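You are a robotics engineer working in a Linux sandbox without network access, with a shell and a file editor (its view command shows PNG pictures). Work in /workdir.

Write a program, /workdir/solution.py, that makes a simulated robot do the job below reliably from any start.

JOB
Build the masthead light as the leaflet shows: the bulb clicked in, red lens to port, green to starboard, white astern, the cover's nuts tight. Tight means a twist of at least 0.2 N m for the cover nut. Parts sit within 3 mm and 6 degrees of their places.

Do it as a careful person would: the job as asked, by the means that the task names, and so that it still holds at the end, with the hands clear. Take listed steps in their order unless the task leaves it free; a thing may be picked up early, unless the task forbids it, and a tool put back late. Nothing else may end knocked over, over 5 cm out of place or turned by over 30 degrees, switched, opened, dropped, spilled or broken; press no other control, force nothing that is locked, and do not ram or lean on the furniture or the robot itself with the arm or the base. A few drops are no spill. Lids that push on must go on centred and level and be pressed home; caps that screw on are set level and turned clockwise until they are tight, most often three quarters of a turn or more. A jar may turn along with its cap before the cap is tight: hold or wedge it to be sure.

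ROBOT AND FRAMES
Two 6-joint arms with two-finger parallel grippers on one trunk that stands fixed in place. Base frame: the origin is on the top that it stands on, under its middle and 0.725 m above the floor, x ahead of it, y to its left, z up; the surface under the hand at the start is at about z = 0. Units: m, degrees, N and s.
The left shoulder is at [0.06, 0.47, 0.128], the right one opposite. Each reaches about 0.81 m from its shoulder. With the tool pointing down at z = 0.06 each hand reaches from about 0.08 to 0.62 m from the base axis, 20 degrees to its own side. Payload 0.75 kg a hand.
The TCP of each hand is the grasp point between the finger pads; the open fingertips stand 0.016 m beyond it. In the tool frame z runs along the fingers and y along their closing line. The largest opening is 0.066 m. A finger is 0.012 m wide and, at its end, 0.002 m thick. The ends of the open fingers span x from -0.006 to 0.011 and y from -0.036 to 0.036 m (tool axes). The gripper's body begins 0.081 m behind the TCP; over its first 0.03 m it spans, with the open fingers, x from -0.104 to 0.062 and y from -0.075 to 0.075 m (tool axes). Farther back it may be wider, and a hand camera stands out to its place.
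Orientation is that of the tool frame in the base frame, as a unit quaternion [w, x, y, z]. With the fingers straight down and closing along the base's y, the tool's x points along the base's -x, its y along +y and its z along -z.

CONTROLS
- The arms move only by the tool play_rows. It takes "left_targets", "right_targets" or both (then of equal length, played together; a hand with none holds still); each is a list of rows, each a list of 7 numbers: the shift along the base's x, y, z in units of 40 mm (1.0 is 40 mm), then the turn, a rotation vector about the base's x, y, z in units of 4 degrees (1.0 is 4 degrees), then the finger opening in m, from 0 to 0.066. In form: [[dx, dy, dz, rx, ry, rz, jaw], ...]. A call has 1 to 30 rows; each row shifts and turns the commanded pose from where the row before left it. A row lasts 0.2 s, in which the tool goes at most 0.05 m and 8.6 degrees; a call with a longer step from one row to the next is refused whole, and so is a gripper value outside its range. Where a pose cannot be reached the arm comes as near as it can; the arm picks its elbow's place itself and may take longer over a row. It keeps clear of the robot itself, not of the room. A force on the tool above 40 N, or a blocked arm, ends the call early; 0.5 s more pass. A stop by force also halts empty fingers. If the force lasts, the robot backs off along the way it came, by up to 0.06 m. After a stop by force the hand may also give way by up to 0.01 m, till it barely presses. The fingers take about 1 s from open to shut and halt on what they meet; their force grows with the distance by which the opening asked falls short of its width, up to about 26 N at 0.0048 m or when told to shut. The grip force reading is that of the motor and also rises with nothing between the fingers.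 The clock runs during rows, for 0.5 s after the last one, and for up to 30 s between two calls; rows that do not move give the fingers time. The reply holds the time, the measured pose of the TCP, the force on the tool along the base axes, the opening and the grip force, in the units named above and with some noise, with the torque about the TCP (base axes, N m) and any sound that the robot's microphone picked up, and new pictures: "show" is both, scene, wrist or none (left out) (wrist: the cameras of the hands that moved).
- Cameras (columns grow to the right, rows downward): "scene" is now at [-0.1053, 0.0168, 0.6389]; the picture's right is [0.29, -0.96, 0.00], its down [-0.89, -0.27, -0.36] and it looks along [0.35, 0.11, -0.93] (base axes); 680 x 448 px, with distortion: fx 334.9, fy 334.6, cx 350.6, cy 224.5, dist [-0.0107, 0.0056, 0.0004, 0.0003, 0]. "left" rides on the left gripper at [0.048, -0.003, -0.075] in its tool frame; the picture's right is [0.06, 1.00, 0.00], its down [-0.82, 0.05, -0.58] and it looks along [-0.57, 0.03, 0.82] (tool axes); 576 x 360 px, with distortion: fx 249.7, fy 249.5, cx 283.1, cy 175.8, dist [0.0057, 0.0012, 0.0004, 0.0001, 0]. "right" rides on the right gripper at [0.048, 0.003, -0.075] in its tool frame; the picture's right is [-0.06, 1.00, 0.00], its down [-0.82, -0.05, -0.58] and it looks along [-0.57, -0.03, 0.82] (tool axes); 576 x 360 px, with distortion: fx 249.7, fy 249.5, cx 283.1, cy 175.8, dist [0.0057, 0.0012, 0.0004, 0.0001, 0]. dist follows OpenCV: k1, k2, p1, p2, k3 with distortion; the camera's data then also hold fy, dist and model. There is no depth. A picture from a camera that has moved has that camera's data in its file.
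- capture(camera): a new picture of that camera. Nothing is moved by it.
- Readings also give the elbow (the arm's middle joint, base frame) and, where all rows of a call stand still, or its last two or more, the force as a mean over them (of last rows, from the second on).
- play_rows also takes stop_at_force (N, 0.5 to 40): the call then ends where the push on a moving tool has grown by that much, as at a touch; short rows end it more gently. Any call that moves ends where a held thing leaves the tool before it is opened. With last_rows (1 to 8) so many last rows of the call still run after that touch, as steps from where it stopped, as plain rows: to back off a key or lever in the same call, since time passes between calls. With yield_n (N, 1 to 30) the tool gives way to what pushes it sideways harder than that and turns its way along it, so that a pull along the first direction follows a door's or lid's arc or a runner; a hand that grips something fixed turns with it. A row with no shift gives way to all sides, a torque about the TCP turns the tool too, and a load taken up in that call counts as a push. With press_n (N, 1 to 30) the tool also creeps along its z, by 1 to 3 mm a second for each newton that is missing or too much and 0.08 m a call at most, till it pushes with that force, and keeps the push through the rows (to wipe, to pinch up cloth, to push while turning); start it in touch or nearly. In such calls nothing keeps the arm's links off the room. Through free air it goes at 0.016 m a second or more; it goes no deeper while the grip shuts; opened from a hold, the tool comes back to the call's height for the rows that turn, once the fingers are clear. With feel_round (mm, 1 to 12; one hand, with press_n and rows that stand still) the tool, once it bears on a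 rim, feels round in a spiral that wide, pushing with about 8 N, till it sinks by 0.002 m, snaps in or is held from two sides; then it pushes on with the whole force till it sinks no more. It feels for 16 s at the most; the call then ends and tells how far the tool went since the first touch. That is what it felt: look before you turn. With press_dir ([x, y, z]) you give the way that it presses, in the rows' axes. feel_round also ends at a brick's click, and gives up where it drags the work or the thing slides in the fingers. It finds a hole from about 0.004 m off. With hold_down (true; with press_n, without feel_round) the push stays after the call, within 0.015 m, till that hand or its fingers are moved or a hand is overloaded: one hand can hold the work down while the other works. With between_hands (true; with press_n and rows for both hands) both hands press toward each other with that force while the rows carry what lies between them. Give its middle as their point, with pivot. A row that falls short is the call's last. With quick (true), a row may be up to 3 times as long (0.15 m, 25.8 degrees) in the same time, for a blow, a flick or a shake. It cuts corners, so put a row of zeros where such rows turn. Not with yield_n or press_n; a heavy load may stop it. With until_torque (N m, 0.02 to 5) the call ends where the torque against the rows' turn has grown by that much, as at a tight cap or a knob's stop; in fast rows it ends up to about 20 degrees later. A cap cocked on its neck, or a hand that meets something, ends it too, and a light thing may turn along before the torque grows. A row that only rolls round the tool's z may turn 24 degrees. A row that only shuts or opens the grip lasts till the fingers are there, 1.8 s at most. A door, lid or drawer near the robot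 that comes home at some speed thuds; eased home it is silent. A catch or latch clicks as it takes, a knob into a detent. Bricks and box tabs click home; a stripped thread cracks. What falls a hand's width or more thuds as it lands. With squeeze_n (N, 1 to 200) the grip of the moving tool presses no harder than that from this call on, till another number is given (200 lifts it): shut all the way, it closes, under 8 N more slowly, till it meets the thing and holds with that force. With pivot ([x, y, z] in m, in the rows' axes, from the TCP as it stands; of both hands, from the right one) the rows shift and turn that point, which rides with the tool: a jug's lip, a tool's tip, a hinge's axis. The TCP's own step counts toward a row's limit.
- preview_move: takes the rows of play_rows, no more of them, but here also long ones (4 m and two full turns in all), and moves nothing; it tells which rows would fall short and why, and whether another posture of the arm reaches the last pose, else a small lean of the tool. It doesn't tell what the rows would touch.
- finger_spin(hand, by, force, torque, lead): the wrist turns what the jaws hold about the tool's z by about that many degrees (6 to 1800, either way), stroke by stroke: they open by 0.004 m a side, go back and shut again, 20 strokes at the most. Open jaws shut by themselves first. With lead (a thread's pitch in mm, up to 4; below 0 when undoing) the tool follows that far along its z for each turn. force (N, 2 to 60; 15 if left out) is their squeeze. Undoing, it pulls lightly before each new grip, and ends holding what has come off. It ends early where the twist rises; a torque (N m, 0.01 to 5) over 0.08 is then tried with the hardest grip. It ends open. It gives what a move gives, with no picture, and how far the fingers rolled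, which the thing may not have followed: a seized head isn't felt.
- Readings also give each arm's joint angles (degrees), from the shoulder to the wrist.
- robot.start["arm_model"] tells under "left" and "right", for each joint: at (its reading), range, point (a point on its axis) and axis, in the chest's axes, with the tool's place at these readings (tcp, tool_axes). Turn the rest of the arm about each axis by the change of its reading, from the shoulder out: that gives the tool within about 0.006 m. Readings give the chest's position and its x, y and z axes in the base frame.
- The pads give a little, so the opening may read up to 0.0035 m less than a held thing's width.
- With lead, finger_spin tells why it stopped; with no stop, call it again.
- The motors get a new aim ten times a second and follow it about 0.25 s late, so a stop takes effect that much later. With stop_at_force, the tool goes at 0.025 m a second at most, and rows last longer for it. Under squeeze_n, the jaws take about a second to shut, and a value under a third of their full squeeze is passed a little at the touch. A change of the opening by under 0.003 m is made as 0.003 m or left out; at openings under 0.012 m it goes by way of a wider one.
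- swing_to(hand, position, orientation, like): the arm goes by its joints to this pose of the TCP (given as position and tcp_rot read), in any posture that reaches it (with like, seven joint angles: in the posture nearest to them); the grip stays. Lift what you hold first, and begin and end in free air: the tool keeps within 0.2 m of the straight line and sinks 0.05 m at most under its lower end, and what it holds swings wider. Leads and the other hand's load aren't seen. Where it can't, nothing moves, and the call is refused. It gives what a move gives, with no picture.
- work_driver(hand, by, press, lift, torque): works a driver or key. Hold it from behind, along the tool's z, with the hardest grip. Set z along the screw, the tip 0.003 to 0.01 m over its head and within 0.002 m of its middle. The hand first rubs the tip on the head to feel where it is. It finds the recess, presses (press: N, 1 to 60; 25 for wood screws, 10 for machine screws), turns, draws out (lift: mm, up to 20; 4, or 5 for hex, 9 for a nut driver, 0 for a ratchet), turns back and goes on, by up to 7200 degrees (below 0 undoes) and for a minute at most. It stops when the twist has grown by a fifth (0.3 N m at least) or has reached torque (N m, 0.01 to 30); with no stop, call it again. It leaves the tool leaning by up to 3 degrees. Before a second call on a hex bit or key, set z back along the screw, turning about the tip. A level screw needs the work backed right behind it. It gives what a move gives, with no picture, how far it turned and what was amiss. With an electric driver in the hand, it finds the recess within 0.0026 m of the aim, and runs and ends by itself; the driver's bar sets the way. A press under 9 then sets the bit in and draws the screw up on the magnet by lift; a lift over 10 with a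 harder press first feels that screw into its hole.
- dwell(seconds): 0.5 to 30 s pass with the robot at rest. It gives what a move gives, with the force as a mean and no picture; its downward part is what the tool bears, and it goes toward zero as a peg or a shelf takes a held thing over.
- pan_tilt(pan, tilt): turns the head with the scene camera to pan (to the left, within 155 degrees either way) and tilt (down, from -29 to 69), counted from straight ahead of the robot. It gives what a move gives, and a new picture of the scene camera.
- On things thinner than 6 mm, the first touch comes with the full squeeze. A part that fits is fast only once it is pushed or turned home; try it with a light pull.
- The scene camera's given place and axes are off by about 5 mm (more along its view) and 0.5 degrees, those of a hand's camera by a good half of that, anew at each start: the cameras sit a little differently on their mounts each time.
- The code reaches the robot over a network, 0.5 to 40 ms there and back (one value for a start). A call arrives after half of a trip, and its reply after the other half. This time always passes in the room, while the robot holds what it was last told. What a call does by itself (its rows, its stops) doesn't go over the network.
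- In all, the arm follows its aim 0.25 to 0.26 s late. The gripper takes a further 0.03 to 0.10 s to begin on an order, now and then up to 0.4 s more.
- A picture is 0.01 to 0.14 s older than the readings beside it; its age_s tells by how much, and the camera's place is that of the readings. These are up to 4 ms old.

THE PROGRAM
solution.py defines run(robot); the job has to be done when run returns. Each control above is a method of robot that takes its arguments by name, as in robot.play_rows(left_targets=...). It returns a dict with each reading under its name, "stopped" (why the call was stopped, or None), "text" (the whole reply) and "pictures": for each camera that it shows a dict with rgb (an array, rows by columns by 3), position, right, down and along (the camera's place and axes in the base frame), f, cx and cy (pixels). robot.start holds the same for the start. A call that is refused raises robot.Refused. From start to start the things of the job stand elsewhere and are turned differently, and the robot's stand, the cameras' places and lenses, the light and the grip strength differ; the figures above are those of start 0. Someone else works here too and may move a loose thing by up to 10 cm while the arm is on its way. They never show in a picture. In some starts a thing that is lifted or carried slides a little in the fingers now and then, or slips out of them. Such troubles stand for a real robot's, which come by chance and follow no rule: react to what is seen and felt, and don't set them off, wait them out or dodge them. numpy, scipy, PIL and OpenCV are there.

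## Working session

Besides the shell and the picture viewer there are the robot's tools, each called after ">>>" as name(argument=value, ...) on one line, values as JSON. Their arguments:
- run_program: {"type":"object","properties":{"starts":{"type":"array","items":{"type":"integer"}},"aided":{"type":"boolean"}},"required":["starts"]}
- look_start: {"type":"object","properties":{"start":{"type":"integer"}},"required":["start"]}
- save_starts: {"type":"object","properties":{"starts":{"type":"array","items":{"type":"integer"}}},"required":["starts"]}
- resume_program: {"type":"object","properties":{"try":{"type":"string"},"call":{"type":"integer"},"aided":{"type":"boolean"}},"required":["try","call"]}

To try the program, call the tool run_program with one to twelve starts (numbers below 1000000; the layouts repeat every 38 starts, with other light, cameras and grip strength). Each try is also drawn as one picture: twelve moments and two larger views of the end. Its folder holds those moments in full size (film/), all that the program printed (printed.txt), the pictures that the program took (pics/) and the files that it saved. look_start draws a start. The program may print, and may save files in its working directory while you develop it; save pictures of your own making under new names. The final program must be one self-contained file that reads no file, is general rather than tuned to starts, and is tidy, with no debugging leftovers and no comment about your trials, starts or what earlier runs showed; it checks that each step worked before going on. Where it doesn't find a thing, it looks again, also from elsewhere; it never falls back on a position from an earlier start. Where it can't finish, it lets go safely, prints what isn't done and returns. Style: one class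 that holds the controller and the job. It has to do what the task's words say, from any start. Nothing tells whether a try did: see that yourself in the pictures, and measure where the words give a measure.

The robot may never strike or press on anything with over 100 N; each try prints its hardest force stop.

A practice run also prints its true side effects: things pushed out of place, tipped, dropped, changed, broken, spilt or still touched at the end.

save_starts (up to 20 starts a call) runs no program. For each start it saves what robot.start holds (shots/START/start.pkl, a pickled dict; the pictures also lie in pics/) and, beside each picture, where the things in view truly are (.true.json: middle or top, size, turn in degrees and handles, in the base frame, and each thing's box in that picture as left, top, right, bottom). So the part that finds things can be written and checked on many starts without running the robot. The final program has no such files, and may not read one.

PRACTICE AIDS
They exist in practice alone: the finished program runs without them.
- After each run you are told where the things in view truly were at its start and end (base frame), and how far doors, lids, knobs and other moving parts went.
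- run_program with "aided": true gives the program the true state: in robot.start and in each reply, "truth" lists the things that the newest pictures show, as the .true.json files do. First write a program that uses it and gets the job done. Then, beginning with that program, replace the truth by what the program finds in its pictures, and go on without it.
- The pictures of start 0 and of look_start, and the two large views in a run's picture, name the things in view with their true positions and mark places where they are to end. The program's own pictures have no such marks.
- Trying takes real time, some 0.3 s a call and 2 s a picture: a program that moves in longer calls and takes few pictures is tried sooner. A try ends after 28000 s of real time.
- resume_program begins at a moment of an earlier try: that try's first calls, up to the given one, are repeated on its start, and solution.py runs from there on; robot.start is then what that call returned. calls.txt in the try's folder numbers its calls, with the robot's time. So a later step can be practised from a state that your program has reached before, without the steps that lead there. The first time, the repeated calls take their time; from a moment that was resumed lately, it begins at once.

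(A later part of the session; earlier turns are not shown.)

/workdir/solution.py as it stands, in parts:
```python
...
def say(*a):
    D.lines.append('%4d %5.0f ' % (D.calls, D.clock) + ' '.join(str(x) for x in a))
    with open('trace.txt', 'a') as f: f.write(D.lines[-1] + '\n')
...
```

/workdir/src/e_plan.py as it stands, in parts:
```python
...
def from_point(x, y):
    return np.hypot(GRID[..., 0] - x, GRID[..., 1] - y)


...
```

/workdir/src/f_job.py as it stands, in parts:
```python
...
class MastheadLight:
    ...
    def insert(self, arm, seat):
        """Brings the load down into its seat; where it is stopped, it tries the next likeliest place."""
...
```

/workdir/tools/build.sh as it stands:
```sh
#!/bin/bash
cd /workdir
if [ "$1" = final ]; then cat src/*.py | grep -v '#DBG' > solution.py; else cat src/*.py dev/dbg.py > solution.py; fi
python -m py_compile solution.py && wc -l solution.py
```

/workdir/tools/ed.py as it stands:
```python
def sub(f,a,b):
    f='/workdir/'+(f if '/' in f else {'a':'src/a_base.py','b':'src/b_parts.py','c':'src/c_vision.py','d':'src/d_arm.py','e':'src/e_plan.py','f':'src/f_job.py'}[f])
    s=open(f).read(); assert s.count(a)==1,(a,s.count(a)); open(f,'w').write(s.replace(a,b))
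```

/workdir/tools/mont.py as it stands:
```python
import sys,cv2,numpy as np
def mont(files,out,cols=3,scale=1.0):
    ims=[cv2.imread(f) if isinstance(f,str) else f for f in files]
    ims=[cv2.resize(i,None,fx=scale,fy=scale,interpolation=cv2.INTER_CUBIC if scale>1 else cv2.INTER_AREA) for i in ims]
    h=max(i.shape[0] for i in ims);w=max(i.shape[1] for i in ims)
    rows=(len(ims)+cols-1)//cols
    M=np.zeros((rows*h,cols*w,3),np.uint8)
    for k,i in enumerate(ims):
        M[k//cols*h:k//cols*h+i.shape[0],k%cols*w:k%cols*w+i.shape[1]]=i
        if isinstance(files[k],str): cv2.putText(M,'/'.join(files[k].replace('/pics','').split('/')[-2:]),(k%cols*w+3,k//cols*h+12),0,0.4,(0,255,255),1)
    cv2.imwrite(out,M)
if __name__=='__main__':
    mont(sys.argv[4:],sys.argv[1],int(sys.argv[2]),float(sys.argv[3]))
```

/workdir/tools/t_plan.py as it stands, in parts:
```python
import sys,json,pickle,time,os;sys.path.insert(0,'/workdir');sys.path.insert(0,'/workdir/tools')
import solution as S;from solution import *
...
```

```bash
cd /workdir; sed -n 400,900p src/f_job.py
```

```text
        if not self.look_at_load(arm):
            raise RuntimeError(f"the {part.kind.name} cannot be made out in the fingers")
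        slide = difference(part.held @ part.grasp, np.eye(4))
        if np.any(abs(slide) > doubts((3.5 if part.kind is NUT else 9, 4, 16), (7, 7, 12))):
            raise RuntimeError(f"the {part.kind.name} has slid in the fingers")

    def release(self, arm, opening):
        """Opens the hand and keeps the fingers evenly clear of the part."""
        tool = self.tool(arm)
        self.set_jaw(arm, opening)
        arm.load = None
        self.take_command(arm)
        with suppress(RuntimeError):
            self.settle(arm, tool, 4)

    def lower(self, arm, tool, height):
        """Lowers the load from a height over a pose till it bears on something; returns the height left."""
        for level in np.arange(height - 0.003, -0.009, -0.003):
            self.trim(arm, within_reach(arm, shift(z=level) @ tool, FULL_REACH))
            say('  lower', difference(self.tool(arm), tool) / UNIT, 'want %.1f' % (level / MM), self.reply[arm.side + '_ft_force'], self.reply.get('heard', ''))  #DBG
            height = self.tool(arm)[2, 3] - tool[2, 3]
            if height - level > (0.003 if self.reply[arm.side + "_ft_force"][2] > 8.5 else 0.007):
                break
        say('  bears', difference(self.tool(arm), tool)[:3] / MM, 'want %.1f' % (level / MM), self.reply[arm.side + '_ft_force'], truth(Record(kind=arm.load.kind, pose=tool)))  #DBG
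        return height

    def put_down(self, arm, where):
        part = arm.load
        self.travel(arm, self.above(arm, where @ inv(part.held), LOOK))
        height = 0.008 if self.look_at_load(arm) else 0.03
        tool = where @ inv(part.held)
        self.settle(arm, shift(z=height) @ tool, 3, 0.015)
        self.lower(arm, tool, height)
        self.release(arm, part.kind.opening)
        self.loose.append(resting(part.kind, where, part.score))
        self.offered, self.phantoms = None, []

    def clear_hand(self, arm):
        """Lifts a hand clear and sets aside whatever it still holds."""
        part = arm.load
        if part and (arm.width < 0.0015 or norm(difference(self.tool(arm) @ part.held, part.pose)[:3]) < 0.005):
            self.release(arm, part.kind.opening)
        self.rise(arm)
        if arm.load:
            obstacles, spots = self.surroundings(part)
            stops = np.array([part.pose] + [shift(*spot) @ about_z(yaw) @ part.rest
                                            for spot in spots for yaw in around(12)])
            self.put_down(arm, stops[grasp_costs(arm, part.kind, stops @ inv(part.held), obstacles).argmin()])

    # Fitting

    def takes_thread(self, arm):
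        """Gives the held nut its first stroke; tells, by a light pull, whether it has taken hold."""
        if self.roll(arm, STROKE, until_torque=0.12):
            tool = self.tool(arm)
            for lift in np.arange(0, 0.02, 0.002):
                self.move(arm, within_reach(arm, shift(z=lift) @ tool, FULL_REACH))
                say('  pull', lift, (self.tool(arm)[2, 3] - tool[2, 3]) / MM, self.reply[arm.side + '_ft_force'])  #DBG
                if self.reply[arm.side + "_ft_force"][2] < -12:
                    return True
                if self.tool(arm)[2, 3] > tool[2, 3] + 0.004:
                    break
        self.roll(arm, -STROKE)
        return False

    def insert(self, arm, seat):
        """Brings the load down into its seat; where it is stopped, it tries the next likeliest place."""
        part = arm.load
        over = seat @ shift(part.kind.berth, 0, 0.123 - seat[2, 3])
        self.travel(arm, self.above(arm, over @ inv(part.held), CRUISE))
        self.check_load(arm)
        self.settle(arm, over @ inv(part.held), 3, 0.015)
        chances = np.exp(-norm(SEARCH, axis=1) / (1.3 * MM))
        for _ in range(20):
            self.check_load(arm)
            tool = shift(*SEARCH[chances.argmax()]) @ seat @ inv(part.held)
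            self.settle(arm, shift(z=part.kind.entry) @ tool, step=0.006)
            say('  entry', SEARCH[chances.argmax()] / MM, truth(Record(kind=part.kind, pose=seat)))  #DBG
            entered = self.lower(arm, tool, part.kind.entry) < part.kind.inside
            if entered and (part.kind is not NUT or self.takes_thread(arm)):
                return
            touched = difference(self.tool(arm) @ part.held, seat)[:2]
            chances *= 1 - 0.75 * np.exp(-(norm(SEARCH - touched, axis=1) / MM) ** 2)
            self.move(arm, within_reach(arm, shift(z=0.004) @ self.tool(arm), FULL_REACH))
        raise RuntimeError(f"the {part.kind.name} does not go in")

    def press_home(self, arm):
        """Presses the load down harder and harder till it has clicked."""
        for force in range(8, 30, 3):
            self.move(arm, shift(z=-MM) @ self.tool(arm), push=force)
            say('  press', force, P(self.tool(arm) @ arm.load.held), self.reply[arm.side + '_ft_force'], self.reply.get('heard', ''))  #DBG
            if self.last_sound.endswith("snap"):
                return
        raise RuntimeError(f"the {arm.load.kind.name} does not click in")

    def roll(self, arm, angle, rate=23 * DEG, **options):
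        """Turns the wrist to an angle, clockwise seen from above."""
        turn = angle - arm.signs[5] * arm.joints[5]
        shares = np.linspace(0, 1, int(abs(turn) / rate) + 2)[1:]
        return self.play(arm, [arm.command @ about_z(share * turn) for share in np.r_[shares, 1]], **options)

    def regrip_nut(self, arm, place, roll):
        """Takes a fresh, centred grip on a nut on its stud, with the wrist at an angle."""
        self.set_jaw(arm, 0.034)
        arm.load = None
        self.take_command(arm)
        self.roll(arm, roll)
        self.settle(arm, pointing_down(arm, place + 0.0225 * UP, roll), 1.7)
        self.set_jaw(arm, 0.0)
        self.check_grip(arm, NUT)

    def run_down(self, arm, place):
        """Turns a started nut down its stud in long strokes till it bears on the cover."""
        for stroke in range(10):
            self.regrip_nut(arm, place + max(0.005 - stroke * STROKE / np.pi * MM, 0) * UP, -STROKE)
            if not self.roll(arm, STROKE, until_torque=0.08) and stroke > 3:
                say('  down after', stroke, arm.joints[5] / DEG)  #DBG
                return
        raise RuntimeError("the nut turns without taking hold")

    def tighten(self, seat):
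        """Twists a nut, each time with a fresh grip, till it has twice withstood the torque.

        A weak grip slips before the full margin is reached, so the margin shrinks.
        """
        arm, place, held = self.arms[0], (self.light.pose @ seat)[:3, 3], 0
        arm.jaw = NUT.opening
        self.travel(arm, pointing_down(arm, place + 0.05 * UP))
        self.settle(arm, pointing_down(arm, place + 0.045 * UP), 3)
        for margin in [0.08] * 6 + [0.05] * 4 + [0.02] * 4 + [0.0] * 4:
            self.regrip_nut(arm, place, -15 * DEG)
            held += not self.roll(arm, 20 * DEG, 3 * DEG, until_torque=TIGHT + margin)
            say('  twist', held, '%.0f' % (arm.joints[5] / DEG), (self.tool(arm)[:3, 3] - place) / MM, self.reply[arm.side + '_grip_force'], (self.reply['stopped'] or '')[28:60])  #DBG
            if held == 2:
                break
        self.release(arm, NUT.opening)
        self.capture(arm); say('tight', held, truth(Record(kind=NUT, pose=shift(*place))))  #DBG
        if not held:
            raise RuntimeError("the twist stays too low")
        return True

    def fit_part(self, arm, seat):
        """Fits the part that a hand holds and lets go of it."""
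        part, kind = arm.load, arm.load.kind
        if kind.round:
            aligned = pointing_down(arm, seat[:3, 3], -STROKE if kind is NUT else 0) @ part.held
            seat = shift(*seat[:3, 3]) @ about_z(np.arctan2(aligned[1, 0], aligned[0, 0]))
        self.offered, part.seat, part.home = part, seat, False
        if kind is not NUT or np.any(abs(difference(part.pose, seat)) > doubts((3, 3, 8), (5, 5, 180))):
            self.insert(arm, seat)
        if kind is NUT:
            self.run_down(arm, seat[:3, 3])
        elif kind is BULB:
            self.press_home(arm)
        else:
            self.check_load(arm)
        part.home = True
        self.release(arm, kind.width + 0.018)

    def find_at_seat(self, arm, part):
        """Looks for a part that was last held on the way to its seat; returns its pose if it is there."""
        kind, seat = part.kind, part.seat
        arm.jaw = 0.05
        self.travel(arm, self.above(arm, seat @ part.grasp, 0.16), 0.16)
        pictures = [self.capture(arm)]
        where, support = measure(pictures, kind, seat, seat, doubts((2, 2, 0), 0))
        say('seated support %.2f' % support, difference(where, seat) / UNIT, truth(Record(kind=kind, pose=where)))  #DBG
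        if part.home and support > 0.5 and norm(difference(where, seat)[:3]) < 0.0035:
            return seat
        for roll in (-90, 0, 90):
            self.travel(arm, pointing_down(arm, (*seat[:2, 3], 0.17), roll * DEG), 0.17)
            pictures.append(self.capture(arm))
        seated = measure(pictures, kind, seat, seat, doubts((1, 1, 0), 0))[1]
        where, support = measure(pictures, kind, shift(z=0.006) @ seat, seat, doubts(3, 4))
        say('second look %.2f %.2f' % (seated, support), difference(where, seat) / UNIT)  #DBG
        if max(seated, support) < (0.3 if part.home else 0.45):
            return None
        raised = support > seated + 0.1 and where[2, 3] > seat[2, 3] + (0.006 if part.home and kind.round else 0.003)
        return where if raised else seat

    def check_seat(self, arm, part):
        """Tells whether a part sits fast in its seat; one that is there but loose or askew is fitted anew."""
        part.pose = self.find_at_seat(arm, part)
        self.offered = None
        if part.home and part.pose is part.seat:
            self.fitted.append(part)
            return True
        if part.pose is not None:
            arm.jaw = part.kind.width + 0.018
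            self.travel(arm, shift(z=0.03) @ part.pose @ part.grasp)
            self.settle(arm, shift(z=0.027) @ part.pose @ part.grasp, 3)
            self.grip(arm, part, part.grasp)
            self.fit_part(arm, part.seat)
        return False

    def hemmed_in(self):
        """The loose parts that will be hard to grip once the light is built."""
        built = [Record(kind=kind, pose=self.light.pose @ seat) for kind, seat in STEPS]
        now, then = (widened(with_parts(self.fixtures, [self.light] + parts)) for parts in (self.fitted, built))

        def cost(part, obstacles):
            return min(grasp_costs(arm, part.kind, part.pose @ part.kind.grasps, obstacles).min() for arm in self.arms)

        return [part for part in self.loose if part.score > 0.56 and cost(part, then) > cost(part, now) + 2.5]

    def try_step(self, kind, seat):
        """Makes one trip with one part, or checks the part that was fitted; tells whether the step is done."""
        if self.offered:
            return self.check_seat(self.arms[0], self.offered)
        seat = self.light.pose @ seat
        self.look_for([kind] if self.fitted else [kind for kind, _ in STEPS])
        for part in self.hemmed_in():
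            if part.kind is not kind:
                own_seat = next(place for other, place in STEPS if other is part.kind)
                leg = self.pick([part], self.light.pose @ own_seat, direct=False)
                break
        else:
            parts = [part for part in self.loose if part.kind is kind]
            if not parts:
                self.phantoms.clear()
                raise RuntimeError(f"no {kind.name} is in sight")
            leg = self.pick(parts, seat)
        if leg.stop is None:
            self.fit_part(leg.arm, seat)
        else:
            self.put_down(leg.arm, leg.stop)
        return False

    def persist(self, what, attempt, *arguments):
        """Repeats an attempt, with free hands each time, till it succeeds."""
        setbacks = Counter()
        for _ in range(24):
            try:
                for arm in self.arms:
                    self.clear_hand(arm)
                if attempt(*arguments):
                    return
            except RuntimeError as mishap:
                print(f"Trying to {what}: {mishap}.")
                mishaps(mishap)  #DBG
                setbacks[str(mishap)] += 1
                if max(setbacks.values()) == 6:
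                    break
        raise RuntimeError(f"could not {what}")

    def run(self):
        to_do = [(f"fit the {kind.name}", self.try_step, kind, seat) for kind, seat in STEPS]
        # Twice round the nuts, since tightening one can ease the others.
        to_do += 2 * [("tighten a nut", self.tighten, seat) for kind, seat in STEPS if kind is NUT]
        try:
            self.prepare()
            while to_do:
                self.persist(*to_do[0])
                to_do.pop(0)
            print("The masthead light is built.")
        except (RuntimeError, self.robot.Refused) as reason:
            print(f"Stopped: {reason}. Not done:", ", ".join(task[0] for task in to_do))
        for arm in self.arms:
            with suppress(RuntimeError):
                self.clear_hand(arm)
            with suppress(RuntimeError):
                self.park(arm)


def run(robot):
    MastheadLight(robot).run()
```

```bash
cd /workdir; tools/build.sh final; (timeout 400 python tools/t_plan.py 0 1 2 3 4 5 6 7 8 9 > /tmp/p1.txt 2>&1 & timeout 400 python tools/t_plan.py 10 11 12 13 14 15 16 17 18 > /tmp/p2.txt 2>&1 & timeout 400 python tools/t_plan.py 19 20 21 22 23 24 25 26 27 > /tmp/p3.txt 2>&1 & timeout 400 python tools/t_plan.py 28 29 30 31 32 33 34 35 36 37 > /tmp/p4.txt 2>&1 & wait); cat /tmp/p?.txt | cut -c1-260
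```

```text
1468 solution.py
Traceback (most recent call last):
  File "/workdir/tools/t_plan.py", line 15, in <module>
    o+=' %.2f%s%s %s%.1f'%(f.score,'L'*f.rest,' FALSE%s'%(f.spot*100).round() if d>.04 else '',leg.arm.side[0],leg.cost)
                                   ~~~^~~~~~~
numpy._core._exceptions._UFuncNoLoopError: ufunc 'multiply' did not contain a loop with signature matching types (dtype('<U1'), dtype('float64')) -> None
Traceback (most recent call last):
  File "/workdir/tools/t_plan.py", line 15, in <module>
    o+=' %.2f%s%s %s%.1f'%(f.score,'L'*f.rest,' FALSE%s'%(f.spot*100).round() if d>.04 else '',leg.arm.side[0],leg.cost)
                                   ~~~^~~~~~~
numpy._core._exceptions._UFuncNoLoopError: ufunc 'multiply' did not contain a loop with signature matching types (dtype('<U1'), dtype('float64')) -> None
Traceback (most recent call last):
  File "/workdir/tools/t_plan.py", line 15, in <module>
    o+=' %.2f%s%s %s%.1f'%(f.score,'L'*f.rest,' FALSE%s'%(f.spot*100).round() if d>.04 else '',leg.arm.side[0],leg.cost)
                                   ~~~^~~~~~~
numpy._core._exceptions._UFuncNoLoopError: ufunc 'multiply' did not contain a loop with signature matching types (dtype('<U1'), dtype('float64')) -> None
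Traceback (most recent call last):
  File "/workdir/tools/t_plan.py", line 15, in <module>
    o+=' %.2f%s%s %s%.1f'%(f.score,'L'*f.rest,' FALSE%s'%(f.spot*100).round() if d>.04 else '',leg.arm.side[0],leg.cost)
                                   ~~~^~~~~~~
numpy._core._exceptions._UFuncNoLoopError: ufunc 'multiply' did not contain a loop with signature matching types (dtype('<U1'), dtype('float64')) -> None
```

```bash
cd /workdir; sed -i "s/'L'\*f.rest/'L'*int(not upright(f.rest))/" tools/t_plan.py; (timeout 400 python tools/t_plan.py 0 1 2 3 4 5 6 7 8 9 > /tmp/p1.txt 2>&1 & timeout 400 python tools/t_plan.py 10 11 12 13 14 15 16 17 18 > /tmp/p2.txt 2>&1 & timeout 400 python tools/t_plan.py 19 20 21 22 23 24 25 26 27 > /tmp/p3.txt 2>&1 & timeout 400 python tools/t_plan.py 28 29 30 31 32 33 34 35 36 37 > /tmp/p4.txt 2>&1 & wait); cat /tmp/p?.txt | cut -c1-260
```

```text
0 37.0s |b 0.75 l0.0 |r 0.86 l0.3 |g 0.84 l0.1 |w 0.76 l0.2 |c 0.86 r2.1 |n 0.86 r2.0 |n 0.85 r2.0 |n 0.83 l0.2 7.3s
1 30.5s |b 0.65 l0.2 |r 0.86 l0.0 |g 0.75 l0.1 |w 0.74 l0.1 |c 0.88 r2.1 |n 0.87 l0.0 |n 0.84 l0.0 |n 0.81 l0.0 3.6s
2 29.7s |b 0.57 l0.0 |r 0.85 l2.2 |g 0.79 l0.1 |w 0.77 l0.1 |c 0.88 r2.1 |n 0.90 r2.0 |n 0.86 l0.0 |n 0.74 r3.5/10 6.3s
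3 29.8s |b 0.78 l0.0 |r 0.82 l0.1 |g 0.75 l0.1 |w 0.73 l0.1 |c 0.90 r2.1 |n 0.89 l0.2 |n 0.88 r2.0 |n 0.87 l0.9 3.9s
4 24.9s |b 0.78 l0.0 |r 0.86 l0.1 |g 0.82 l0.1 |w 0.72 l0.1 |c 0.92 r2.1 |n 0.89 l0.0 |n 0.85 r2.0 |n 0.84 l0.0 3.8s
5 27.0s |b 0.73 l0.0 |r 0.86 l0.0 |g 0.78 l2.7 |w 0.77 l0.1 |c 0.92 l0.1 |n 0.86 l0.0 |n 0.84 r2.0 |n 0.80 r2.0 4.0s
6 27.0s |b 0.62 l0.0 |r 0.86 r2.2 |g 0.80 l0.1 |w 0.78 l0.1 |c 0.88 r2.1 |n 0.80 r2.0 |n 0.80 r2.0 |n 0.78 r2.0 6.4s
7 24.2s |b 0.72 l0.0 |r 0.85 l0.1 |g 0.74 l0.1 |w 0.70 l0.0 |c 0.91 r2.1 |n 0.87 l0.0 |n 0.75 l3.7/20 |n 0.67 r2.4/10 5.0s
8 29.4s |b 0.74 l0.0 |r 0.83 l2.3 |g 0.83 l0.1 |w 0.72 l0.1 |c 0.90 r2.1 |n 0.84 l0.0 |n 0.80 r2.0 |n 0.75 l0.3 3.2s
9 13.5s |b 0.75L l3.9/30 |r 0.84 l0.1 |g 0.78 l0.1 |w 0.75 l0.1 |c 0.91 r2.1 |n 0.88 l0.0 |n 0.88 l0.0 |n 0.85 l0.0 1.8s
10 38.0s |b 0.81 l0.0 |r 0.87 r2.2 |g 0.82 l0.1 |w 0.79 l0.1 |c 0.93 r2.1 |n 0.92 r2.2 |n 0.87 r2.0 |n 0.86 r2.0 9.8s
11 28.1s |b 0.70 l0.0 |r 0.85 l0.1 |g 0.77 l0.1 |w 0.74 l0.1 |c 0.91 r2.1 |n 0.89 l0.0 |n 0.82 r2.3 |n 0.80 l1.0 5.0s
12 33.6s |b 0.78 l0.0 |r 0.86 l0.1 |g 0.84 l0.1 |w 0.78 l0.3 |c 0.90 r2.1 |n 0.93 r2.7/10 |n 0.89 r2.0 |n 0.89 l0.1 6.0s
13 23.2s |b 0.81 l0.0 |r 0.83 l0.1 |g 0.82 l0.1 |w 0.79 l0.1 |c 0.90 r2.2 |n 0.87 r2.0 |n 0.86 l0.1 |n 0.80 l0.5 3.7s
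14 26.4s |b 0.71 l0.1 |r 0.85 l2.7 |g 0.77 l0.1 |w 0.75 l0.1 |c 0.89 r2.2 |n 0.86 r2.0 |n 0.83 r2.0 |n 0.82 l0.3 6.8s
15 23.7s |b 0.75 l0.0 |r 0.86 l2.2 |g 0.77 l0.3 |w 0.78 l0.1 |c 0.90 l0.2 |n 0.90 r2.0 |n 0.90 r2.0 |n 0.87 r2.0 4.4s
16 26.0s |b 0.77 l0.0 |r 0.87 l0.1 |g 0.79 l0.1 |w 0.76 l0.1 |c 0.87 l2.8/20 |n 0.89 l0.0 |n 0.86 r2.3 |n 0.78 r2.0 5.2s
17 24.2s |b HEM(nut l3.8) 0.62 l0.0 |r HEM(nut l3.8) 0.85 l0.1 |g HEM(nut l3.8) 0.82 l0.1 |w HEM(nut l3.8) 0.75 l0.1 |c HEM(nut l3.8) 0.89 r2.1 |n 0.78 l0.0 |n 0.77 r2.2 |n 0.66 linf/50 9.0s
18 28.2s |b 0.81 l0.0 |r 0.86 l0.1 |g 0.81 l0.1 |w 0.79 l0.3 |c 0.90 r2.2 |n 0.89 l0.0 |n 0.87 l0.0 |n 0.79 r2.0 2.6s
19 35.2s |b 0.79 l0.0 |r 0.85 l2.8 |g 0.78 l0.1 |w 0.79 l0.1 |c 0.91 l0.2 |n 0.92 l0.0 |n 0.89 l0.0 |n 0.85 l3.7/20 6.2s
20 27.0s |b 0.78 l0.0 |r 0.86 l0.1 |g 0.80 l0.1 |w 0.76 l0.1 |c 0.86 r2.1 |n 0.92 l3.0/20 |n 0.88 l0.4 |n 0.87 l0.0 4.7s
21 37.3s |b 0.69 l0.2 |r 0.86 l2.5 |g 0.81 l0.1 |w 0.74 l1.0 |c 0.90 r2.1 |n 0.88 l0.0 |n 0.80 l0.0 |n 0.63 l0.0 3.4s
22 31.0s |b 0.77 l0.2 |r 0.85 l0.1 |g 0.81 l0.1 |w 0.78 l2.5 |c 0.87 l0.2 |n 0.89 l0.2 |n 0.87 l0.0 |n 0.87 l0.0 3.5s
23 25.7s |b 0.78 l0.0 |r 0.83 l0.3 |g 0.74 l0.1 |w 0.75 l0.1 |c 0.89 r2.1 |n 0.87 r2.2 |n 0.85 r2.0 |n 0.84 r2.7/10 6.0s
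24 27.2s |b 0.71 l0.0 |r 0.86 l0.2 |g 0.82 l0.1 |w 0.78 l0.3 |c 0.91 r2.6 |n 0.91 r2.1 |n 0.88 l0.2 |n 0.86 l0.0 4.2s
25 24.6s |b 0.69 l0.0 |r 0.87 l0.3 |g 0.81 l0.1 |w 0.76 l0.1 |c 0.88 r2.1 |n 0.90 l0.1 |n 0.84 l0.0 |n 0.82 l0.0 3.1s
26 21.2s |b 0.74 l0.0 |r 0.83 l0.1 |g 0.83 l0.1 |w 0.70 l0.0 |c 0.90 r2.2 |n 0.87 r2.0 |n 0.86 l0.0 |n 0.84 l0.0 4.9s
27 29.9s |b 0.76 l0.0 |r 0.87 l0.1 |g 0.80 l0.1 |w 0.78 l0.4 |c 0.90 r2.2 |n 0.90 r2.0 |n 0.86 r2.3 |n 0.85 r2.2 6.2s
28 32.2s |b 0.77 l0.1 |r 0.87 l0.0 |g 0.81 l0.1 |w 0.74 l0.0 |c 0.92 r2.2 |n 0.86 l0.2 |n 0.77 r2.0 |n 0.52 FALSE[5. 2.] linf/50 5.1s
29 28.7s |b 0.74 l0.0 |r 0.85 l0.0 |g 0.81 l0.1 |w 0.78 l0.1 |c 0.91 l0.1 |n 0.89 r2.0 |n 0.87 r2.0 |n 0.85 r2.0 6.3s
30 39.5s |b 0.73 l0.0 |r 0.86 l0.1 |g 0.77 l0.1 |w MISS |c 0.90 r2.2 |n 0.85 l0.0 |n 0.83 r2.0 |n 0.81 l0.0 4.7s
31 22.3s |b 0.76 l0.0 |r 0.86 l0.1 |g 0.80 l0.1 |w 0.76 l0.1 |c 0.89 r2.1 |n 0.87 r2.0 |n 0.80 l0.0 |n 0.79 l0.0 4.3s
32 29.6s |b 0.67 l0.0 |r 0.86 l2.2 |g 0.75 l0.1 |w 0.76 l0.1 |c 0.88 r2.1 |n 0.87 l0.0 |n 0.84 l0.9 |n 0.83 r2.0 5.5s
33 27.3s |b 0.75 l0.0 |r 0.83 l0.1 |g 0.77 l0.1 |w 0.75 l0.1 |c 0.92 r2.2 |n 0.91 l0.0 |n 0.89 r2.6/10 |n 0.76 l0.0 4.7s
34 25.7s |b 0.61L l10.5 |r 0.86 l2.2 |g 0.78 l0.1 |w 0.71 l0.1 |c 0.90 l0.1 |n 0.87 r2.9 |n 0.85 r2.0 |n 0.82 r2.0 6.2s
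35 22.8s |b 0.74 l0.0 |r 0.86 l0.1 |g 0.82 l0.1 |w 0.74 l0.1 |c 0.88 r2.5 |n 0.89 l0.0 |n 0.86 l0.0 |n 0.76 r2.0 3.8s
36 28.9s |b 0.77L l6.2 |r 0.83 l0.3 |g 0.77 l0.1 |w 0.74 l0.1 |c 0.87 r2.1 |n 0.87 r2.0 |n 0.77 r3.1 |n 0.63L r11.8/30 6.3s
37 12.4s |b 0.77 l0.0 |r 0.86 l0.2 |g 0.77 l0.1 |w 0.53 l3.9 |c 0.90 l0.1 |n 0.81 r2.0 |n 0.75 r3.6/20 |n 0.70 l0.0 1.9s
```

```bash
cd /workdir; mkdir -p /tmp/old; cp final_052.py /tmp/old/solution.py; sed "s#sys.path.insert(0,'/workdir');#sys.path.insert(0,'/tmp/old');#" tools/t_plan.py > /tmp/old/t_plan.py; timeout 200 python /tmp/old/t_plan.py 28 36 | cut -c1-260; tools/build.sh; cat dev/resume.py >> solution.py
```

```text
28 10.9s |b 0.77 l0.1 |r 0.87 l0.0 |g 0.81 l0.1 |w 0.74 l0.0 |c 0.92 r2.2 |n 0.86 l0.2 |n 0.77 r2.0 |n MISS 1.5s
36 11.1s |b 0.77L l6.2 |r 0.83 l0.3 |g 0.77 l0.1 |w 0.74 l0.1 |c 0.87 r2.1 |n 0.87 r2.0 |n 0.77 r3.1 |n 0.63L linf/140 2.5s
1541 solution.py
```

>>> resume_program(try="053_start206", call=887, aided=true)

```text
start 206: the program ran to its end; ended at 1942 s after 370 calls; force stops 0; side effects: none; picture: runs/054_start206/film.png
truly, at the start (base frame, m): red lens middle [0.179, 0.03, 0.025], turned -179.0 degrees; green lens middle [0.349, 0.313, 0.025], turned -133.0 degrees; white lens middle [0.171, 0.158, 0.025], turned -72.0 degrees; light cover middle [0.364, -0.081, 0.01], turned -157.0 degrees; led bulb middle [0.267, 0.342, 0.022], turned -25.0 degrees; cover nut middle [0.129, -0.042, 0.012], turned 66.0 degrees; cover nut middle [0.201, -0.117, 0.012], turned -73.0 degrees; cover nut middle [0.407, -0.275, 0.012], turned 99.0 degrees; liner cup middle [0.248, -0.42, 0.033], turned -90.0 degrees; catch pot middle [0.328, -0.58, 0.043], turned -90.0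 degrees; bulb block middle [0.378, 0.42, 0.007], turned -90.0 degrees; leaflet middle [0.595, -0.62, 0.133], turned -90.0 degrees; leaflet middle [0.565, 0.114, 0.133], turned -92.0 degrees; rim seal middle [0.248, -0.78, 0.007], turned -90.0 degrees
truly, at the end (base frame, m): white lens middle [0.297, 0.099, 0.075], turned -180.0 degrees; light cover middle [0.328, 0.1, 0.11], turned -90.0 degrees; cover nut middle [0.37, 0.1, 0.118], turned -95.0 degrees; cover nut middle [0.312, 0.061, 0.118], turned 10.0 degrees; cover nut middle [0.312, 0.139, 0.118], turned 82.0 degrees; leaflet middle [0.565, 0.114, 0.133], turned -92.0 degrees; liner cup middle [0.248, -0.42, 0.033], turned -90.0 degrees; catch pot middle [0.328, -0.58, 0.043], turned -90.0 degrees; bulb block middle [0.378, 0.42, 0.007], turned -90.0 degrees; leaflet middle [0.595, -0.62, 0.133], turned -90.0 degrees; rim seal middle [0.248, -0.78, 0.007], turned -90.0 degrees; pot lid middle [0.413, -0.78, 0.017], turned -90.0 degrees
Trying to fit: stopped in row 5 (right hand): the held thing left the tool; the commanded pose is now the measured one.
Trying to fit: stopped in row 4 (right hand): the held thing left the tool; the commanded pose is now the measured one.
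done
```

```bash
cd /workdir; grep -n "leg\|grip\|inspect\|load\|stock\|MISHAP\|mishap\|bears" runs/054_start206/trace.txt | cut -c1-230 | head -90
```

```text
8:  51  1354 stock nut [(0.63, 90, [58.0, 32.0])]
9:  56  1363 inspect nut score 0.59 support 0.78 (54.8 44.1 6.0 y-64.2 t66.0) T [62, 33, 11] y-162.0 t65 foot -0.008
10:  60  1380 leg nut right cost 11.38 grasp (64.5 34.4 19.7 y-154.2 t150.0) stop (161.0 -66.0 6.0 y0.0 t66.0)
17: 105  1440 inspect nut score 0.57 support 0.69 (53.8 44.6 6.0 y-64.5 t66.0) T [62, 33, 11] y-162.0 t65 foot -0.008
19: 108  1452 inspect nut score 0.47 support 0.71 (54.2 44.6 6.0 y-65.4 t66.0) T [62, 33, 11] y-162.0 t65 foot -0.008
22: 112  1468 grip 0.0224 [-0.65  0.79 -0.92 -0.06 -0.06  0.06]
23: 113  1468 load support 0.37 0.43 [ 0.08  0.58  0.    0.   -0.   -0.  ] (53.7 45.0 6.2 y-65.3 t65.9) T [64, 30, 13] y-156.0 t92 foot -0.003
24: 120  1479 load support 0.24 0.34 [ 0.    0.    0.18 -0.    0.   -0.  ] (160.1 -64.9 75.8 y0.3 t65.8) T [177, -67, 84] y-90.0 t92 foot 0.067
38: 134  1493   bears [-0.05  0.54 -1.61] want -6.0 [-0.1, 0.8, 8.5] T [178, -67, 12] y-91.0 t91 foot -0.004
40: 143  1504 stock nut [(0.57, 0, [174.0, -72.0])]
41: 144  1504 leg nut left cost 0.01 grasp (174.0 -72.0 23.0 y100.0 t180.0) stop None
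42: 148  1513 inspect nut score 0.69 support 0.70 (164.8 -65.8 12.0 y-2.7 t90.0) T [178, -68, 12] y-91.0 t90 foot -0.003
43: 153  1529 leg nut right cost 3.74 grasp (187.8 -66.9 17.8 y-2.7 t130.0) stop (174.0 -66.0 0.0 y-90.0 t0.0)
44: 158  1539 inspect nut score 0.30 support 0.95 (162.9 -66.0 12.0 y-1.1 t90.0) T [178, -68, 12] y-91.0 t90 foot -0.003
46: 160  1550 inspect nut score 0.51 support 0.72 (162.6 -67.8 12.0 y2.8 t90.0) T [178, -68, 12] y-91.0 t90 foot -0.003
49: 164  1566 grip 0.0236 [ 0.16 -0.22  0.13  0.2  -0.14 -0.1 ]
50: 165  1566 load support 0.90 0.91 [-0.31  0.01  0.    0.    0.    0.  ] (162.4 -68.0 12.2 y81.6 t90.0) T [178, -69, 12] y-88.0 t90 foot -0.003
52: 167  1569 MISHAP stopped in row 5 (right hand): the held thing left the tool; the commanded pose is now the measured one [('cover nut', [0.175, -0.077, 0.011], -83.0, 66)]
54: 177  1585 stock nut [(0.7, 90, [174.0, -76.0])]
55: 178  1585 leg nut right cost 3.81 grasp (181.5 -80.3 17.8 y-30.0 t130.0) stop (174.0 -66.0 0.0 y-90.0 t0.0)
56: 183  1598 inspect nut score 0.30 support 0.98 (196.7 -83.0 12.0 y156.2 t90.0) T [175, -77, 11] y-83.0 t66 foot -0.01
57: 189  1615 leg nut left cost 5.94 grasp (181.2 -76.2 21.0 y156.2 t180.0) stop (181.3 -78.6 12.0 y120.0 t90.0)
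58: 193  1622 inspect nut score 0.67 support 0.66 (163.5 -71.9 6.0 y-14.3 t66.0) T [175, -77, 11] y-83.0 t66 foot -0.01
59: 198  1641 leg nut right cost 3.27 grasp (183.6 -77.0 18.6 y165.7 t134.0) stop (184.0 28.0 0.0 y90.0 t0.0)
60: 202  1646 inspect nut score 0.46 support 0.79 (162.2 -72.3 6.0 y-14.6 t66.0) T [175, -77, 11] y-83.0 t66 foot -0.01
62: 205  1659 inspect nut score 0.43 support 0.77 (161.8 -72.4 6.0 y-13.7 t66.0) T [175, -77, 11] y-83.0 t66 foot -0.01
65: 209  1675 grip 0.0236 [ 0.16 -0.04 -0.01  0.03  0.12  0.1 ]
66: 210  1675 load support 0.86 0.88 [ 0.5  -0.24  0.    0.    0.    0.  ] (161.7 -72.4 6.5 y-13.7 t66.0) T [175, -77, 11] y-83.0 t66 foot -0.01
68: 211  1677 MISHAP stopped in row 4 (right hand): the held thing left the tool; the commanded pose is now the measured one [('cover nut', [0.17, -0.084, 0.011], -7.0, 65)]
70: 221  1689 stock nut [(0.65, 66, [170.0, -82.0])]
71: 222  1689 leg nut right cost 3.24 grasp (177.7 -82.5 18.6 y176.0 t134.0) stop (184.0 28.0 0.0 y90.0 t0.0)
72: 226  1698 inspect nut score 0.58 support 0.78 (158.2 -75.3 6.0 y-38.2 t66.0) T [170, -84, 11] y-7.0 t65 foot -0.008
73: 227  1698 leg nut right cost 3.35 grasp (172.9 -86.9 20.7 y-38.2 t154.0) stop (174.0 -66.0 0.0 y-90.0 t0.0)
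74: 233  1720 inspect nut score 0.40 support 0.85 (157.9 -76.0 6.0 y-35.5 t66.0) T [170, -84, 11] y-7.0 t65 foot -0.008
76: 236  1732 inspect nut score 0.57 support 0.78 (157.8 -75.6 6.0 y-36.2 t66.0) T [170, -84, 11] y-7.0 t65 foot -0.008
79: 242  1750 grip 0.0232 [-0.15  0.22 -0.28  0.14  0.3  -0.08]
80: 243  1750 load support 0.92 0.96 [-0.34 -0.4   0.    0.   -0.    0.  ] (157.9 -75.5 6.3 y-35.7 t65.9) T [170, -84, 11] y-5.0 t65 foot -0.008
81: 249  1759 load support 0.86 0.88 [-0.    0.   -0.16 -0.    0.    0.  ] (172.5 -64.1 67.2 y-89.9 t0.6) T [175, -67, 79] y-76.0 t1 foot 0.067
88: 256  1767   bears [ 0.11  0.8  -0.16] want -7.0 [-1.8, -5.9, 12.2] T [177, -68, 12] y-76.0 t0 foot 0.0
90: 265  1778 stock nut [(0.87, 0, [176.0, -66.0])]
91: 266  1778 leg nut left cost 0.01 grasp (176.0 -66.0 23.0 y100.0 t180.0) stop None
92: 270  1787 inspect nut score 0.93 support 0.86 (175.6 -65.2 0.0 y0.0 t0.0) T [177, -68, 12] y-75.0 t0 foot 0.0
94: 273  1790 inspect nut score 0.93 support 0.84 (175.6 -65.1 0.0 y0.0 t0.0) T [177, -68, 12] y-75.0 t0 foot 0.0
97: 277  1796 grip 0.0236 [ 0.99 -0.62 -0.45  0.03  0.08  0.08]
98: 278  1796 load support 0.73 0.87 [-0.81  1.01  0.   -0.   -0.   -0.  ] (176.8 -65.2 -0.3 y0.0 t0.0) T [178, -68, 12] y-75.0 t0 foot 0.0
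99: 283  1807 load support 0.82 0.88 [ 0.    0.   -0.36 -0.    0.   -0.  ] (310.4 143.3 165.9 y176.9 t0.3) T [313, 140, 178] y102.0 t0 foot 0.166
101: 285  1809 load support 0.80 0.88 [-0.    0.   -0.05  0.    0.   -0.  ] (310.8 143.1 123.3 y177.5 t0.1) T [314, 140, 135] y103.0 t0 foot 0.123
109: 291  1815   bears [-1.48 -1.59  4.05] want -2.5 [0.0, -0.7, 14.4] T [312, 139, 124] y106.0 t0 foot 0.112
```

View /workdir/runs/054_start206/film.png

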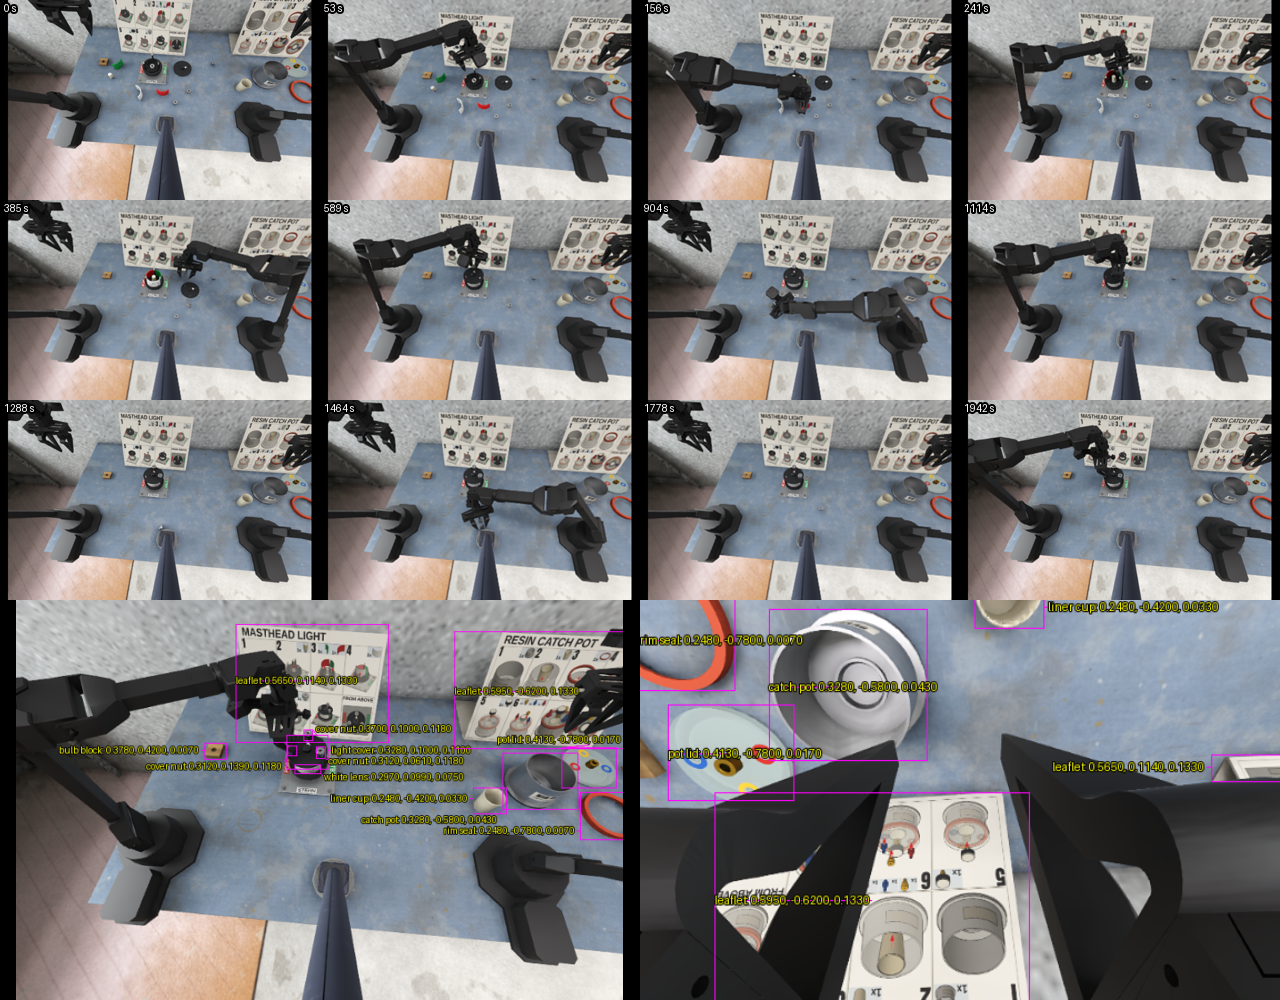

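```bash
cd /workdir; grep -n "^CELL" src/*.py; python - <<'E'
import sys; sys.path.insert(0,'tools')
from ed import sub
sub('f', "if self.backdrop.flat[from_point(*part.spot).argmin()] < 0.03]", "if np.all(self.backdrop[from_point(*part.spot) < 0.005] < 0.03)]")
E
tools/build.sh final; sed -n 1,60p src/b_parts.py; sed -n 86,104p src/b_parts.py; OMP_NUM_THREADS=1 timeout 300 python tools/t_plan.py 28 17 36 7 | cut -c1-260
```

```text
src/c_vision.py:5:CELL = 0.002
1468 solution.py

# --------------------------------------------------------------------- parts
# Each kind of part has its origin under its middle, z up as it is fitted.
#   solids   convex pieces of its body
#   cues     colours in which solids stand out from what is around them
#   rims     level edges and, with walls, upright ones, which are fitted to close pictures
#   tint     mixes of red, green and blue in which those edges show
#   axis     x of the upright axis round which a lens curves
#   ridge    points along the top of a lens, the outermost just beyond its ends
#   fallen   what differs in these when it doesn't stand upright
#   rests    poses in which it can lie on the table: upright, on its side, others
#   grasps   poses of the tool on it; the final ones can fit it, the askew ones can only move it
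#   width    what the fingers read on it; opening: how wide they come and go
#   slides   ways in which it may move in the fingers, the likelier first
#   berth    how far outward of its seat it comes down past the posts
#   entry    height over its seat from which it must go straight down
#   inside   height over its seat under which it has surely found the way in

PAD_X = 0.0022
SAG_IN_GRIP = doubts((0, 0, 4), 0)
SWING_IN_GRIP = doubts((3, 0.8, 4), (0.7, 8, 1))


def grasps(yaws, leans, tips, place=np.eye(4), pad=0.0):
    """Tool poses with the pads over a place and the fingertips at a height in mm."""
    return [place @ about_z(yaw) @ shift(z=(tips + 7 * abs(np.cos(lean)) + 6 * abs(np.sin(lean))) * MM)
            @ about_y(np.pi - lean) @ shift(-pad, 0, -0.009)
            for yaw in yaws for lean in np.array(leans) * DEG]


def part_kind(axis=0.0, berth=0.0, tint=np.eye(3), slides=(SAG_IN_GRIP, SWING_IN_GRIP), fallen=(), **fields):
    kind = Record(axis=axis, berth=berth, tint=tint, slides=slides, **fields)
    kind.fallen = Record(**{**vars(kind), **dict(fallen)})
    kind.grasps = np.array(kind.grasps)
    kind.final = (kind.grasps[:, 2, 2] < -0.999) & (norm(kind.grasps[:, :2, 3], axis=1) < 0.005)
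    kind.askew = abs(kind.grasps[:, 2, 1]) > 0.1
    return kind


def lens(colour, half_angle, tint):
    angles = np.linspace(-half_angle, half_angle, 13) * DEG
    outer, inner = (arc(radius, angles) - (RING, 0) for radius in (RING + 1.6, RING - 1.6))
    wall, brim = ([prism([outer[i], outer[i + 2], inner[i + 2], inner[i]], low, 49.5) for i in range(0, 12, 2)]
                  for low in (0, 42))
    whole = prism(np.r_[outer, inner[::-1]], 0, 49.5)
    ridge = rim(arc(RING, np.linspace(-1, 1, round(half_angle / 1.5) + 2) * (half_angle + 1.5) * DEG) - (RING, 0), 49.5)
    places = [shift(-RING * MM) @ about_z(angle * DEG) @ shift(RING * MM) for angle in (0, -28, 28)]
    return part_kind(
        name=colour + " lens", radius=0.04, round=False, width=0.0035, opening=0.028, entry=0.012, inside=0.0052,
        berth=0.005, axis=-RING * MM, ridge=ridge, rests=[np.eye(4)],
        tint=[tint], solids=wall, rims=whole, walls=[whole] * 2,
        slides=[doubts((1.5, 1.1, 0.2), (0.9, 3, 1.4))],  # seen edge-on, its height in the fingers doesn't show
        cues=[("grey", wall), ("white", brim)] if colour == "white" else [(colour, wall)],
        grasps=sum((grasps(around(2) + 90 * DEG, range(-40, 41, 10), 28, place, PAD_X) for place in places), []))


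RING = 42.5
POSTS = arc(RING, np.array([0, -112.5, 112.5]) * DEG)
PLATE = prism(rectangle(-85, 85, -85, 85), 0, 5)
DISH = prism(circle(57), 37.5, 58)
COVER.final &= COVER.grasps[:, 0, 0] > 0.7  # the hand camera must see the arrow

NUT_HEAD = prism(circle(12), 12.4, 22.5)
NUT_NECK = prism(circle(6.7), 0.4, 12.4)
NUT_SIDES = [shift(-0.0145, 0, 0.012) @ about_y(90 * DEG), shift(-0.013, 0, 0.006) @ about_y(66 * DEG)]
NUT_FLIP = shift(z=0.023) @ about_y(np.pi)
NUT = part_kind(
    name="nut", radius=0.014, round=True, width=0.0235, opening=0.038, entry=0.0125, inside=0.0085,
    solids=[NUT_HEAD, NUT_NECK], walls=[NUT_HEAD, NUT_NECK],
    rims=[*prism(circle(11.7), 12.4, 23.5), NUT_NECK[0], *prism(circle(3.4), 0, 23)],
    rests=[np.eye(4), *NUT_SIDES, NUT_FLIP],
    cues=[("plain", [prism(circle(12), 20, 23)]), ("dark", [prism(circle(3.4), 23, 23)])],
    fallen=dict(cues=[("plain", [NUT_HEAD, NUT_NECK]), ("shiny", [prism(circle(13), 0, 25)])]),
    grasps=(grasps(around(18), range(-50, 51, 10), 7) + grasps(around(18), (-110, -90, -70, 70, 90, 110), 11)
            + grasps(around(18), (-45, -30, 0, 30, 45), 2.8, NUT_FLIP)
            + sum((grasps(around(18) + 10 * DEG, (-45, -30, 0, 30, 45), 2.8, inv(rest)) for rest in NUT_SIDES), [])))

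RED = lens("red", 49.3, (0.5, -0.5, 0))
GREEN = lens("green", 49.3, (-0.5, 0.65, -0.15))
28 9.6s |b 0.77 l0.1 |r 0.87 l0.0 |g 0.81 l0.1 |w 0.74 l0.0 |c 0.92 r2.2 |n 0.86 l0.2 |n 0.77 r2.0 |n MISS 1.4s
17 8.5s |b HEM(nut l3.8) 0.62 l0.0 |r HEM(nut l3.8) 0.85 l0.1 |g HEM(nut l3.8) 0.82 l0.1 |w HEM(nut l3.8) 0.75 l0.1 |c HEM(nut l3.8) 0.89 r2.1 |n 0.78 l0.0 |n 0.77 r2.2 |n 0.66 linf/50 3.4s
36 10.4s |b 0.77L l6.2 |r 0.83 l0.3 |g 0.77 l0.1 |w 0.74 l0.1 |c 0.87 r2.1 |n 0.87 r2.0 |n 0.77 r3.1 |n 0.63L r11.8/30 2.5s
7 9.2s |b 0.72 l0.0 |r 0.85 l0.1 |g 0.74 l0.1 |w 0.70 l0.0 |c 0.91 r2.1 |n 0.87 l0.0 |n 0.75 l3.7/20 |n 0.67 r2.4/10 1.8s
```

```bash
cd /workdir; grep -n "rests" solution.py | cut -c1-170; echo long: $(awk 'length>120' solution.py | wc -l); echo dbg: $(grep -c "DBG\|say(\|truth\|open(" solution.py); python -m pyflakes solution.py 2>&1 | head; rm -rf src_055; cp -r src src_055; cp solution.py final_055.py
```

```text
119:#   rests    poses in which it can lie on the table: upright, on its side, others
158:        berth=0.005, axis=-RING * MM, ridge=ridge, rests=[np.eye(4)],
170:    name="light", radius=0.085, round=False, axis=0.0, tint=np.eye(3), rests=[np.eye(4)],
181:    rests=[np.eye(4), shift(-0.028, 0, 0.0103) @ about_y(90 * DEG)],
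190:    solids=[COVER_DISC, prism(circle(12), 6, 19)], rests=[np.eye(4)],
204:    rests=[np.eye(4), *NUT_SIDES, NUT_FLIP],
350:    """A part that rests on the table in a pose."""
351:    rest = min(kind.rests, key=lambda rest: abs(tilt(rest) - tilt(where)))
359:    for rest in kind.rests:
495:    """Measures a part in a close picture, however it rests on the table; returns it and its support."""
818:        rests = [rest for rest in kind.rests[:2] if rest is not part.rest and not upright(part.rest)] + [part.rest]
819:        stops = [shift(*spot) @ about_z(yaw) @ rest for spot in spots for yaw in around(12) for rest in rests]
long: 0
dbg: 0
python3.13: No module named pyflakes
```

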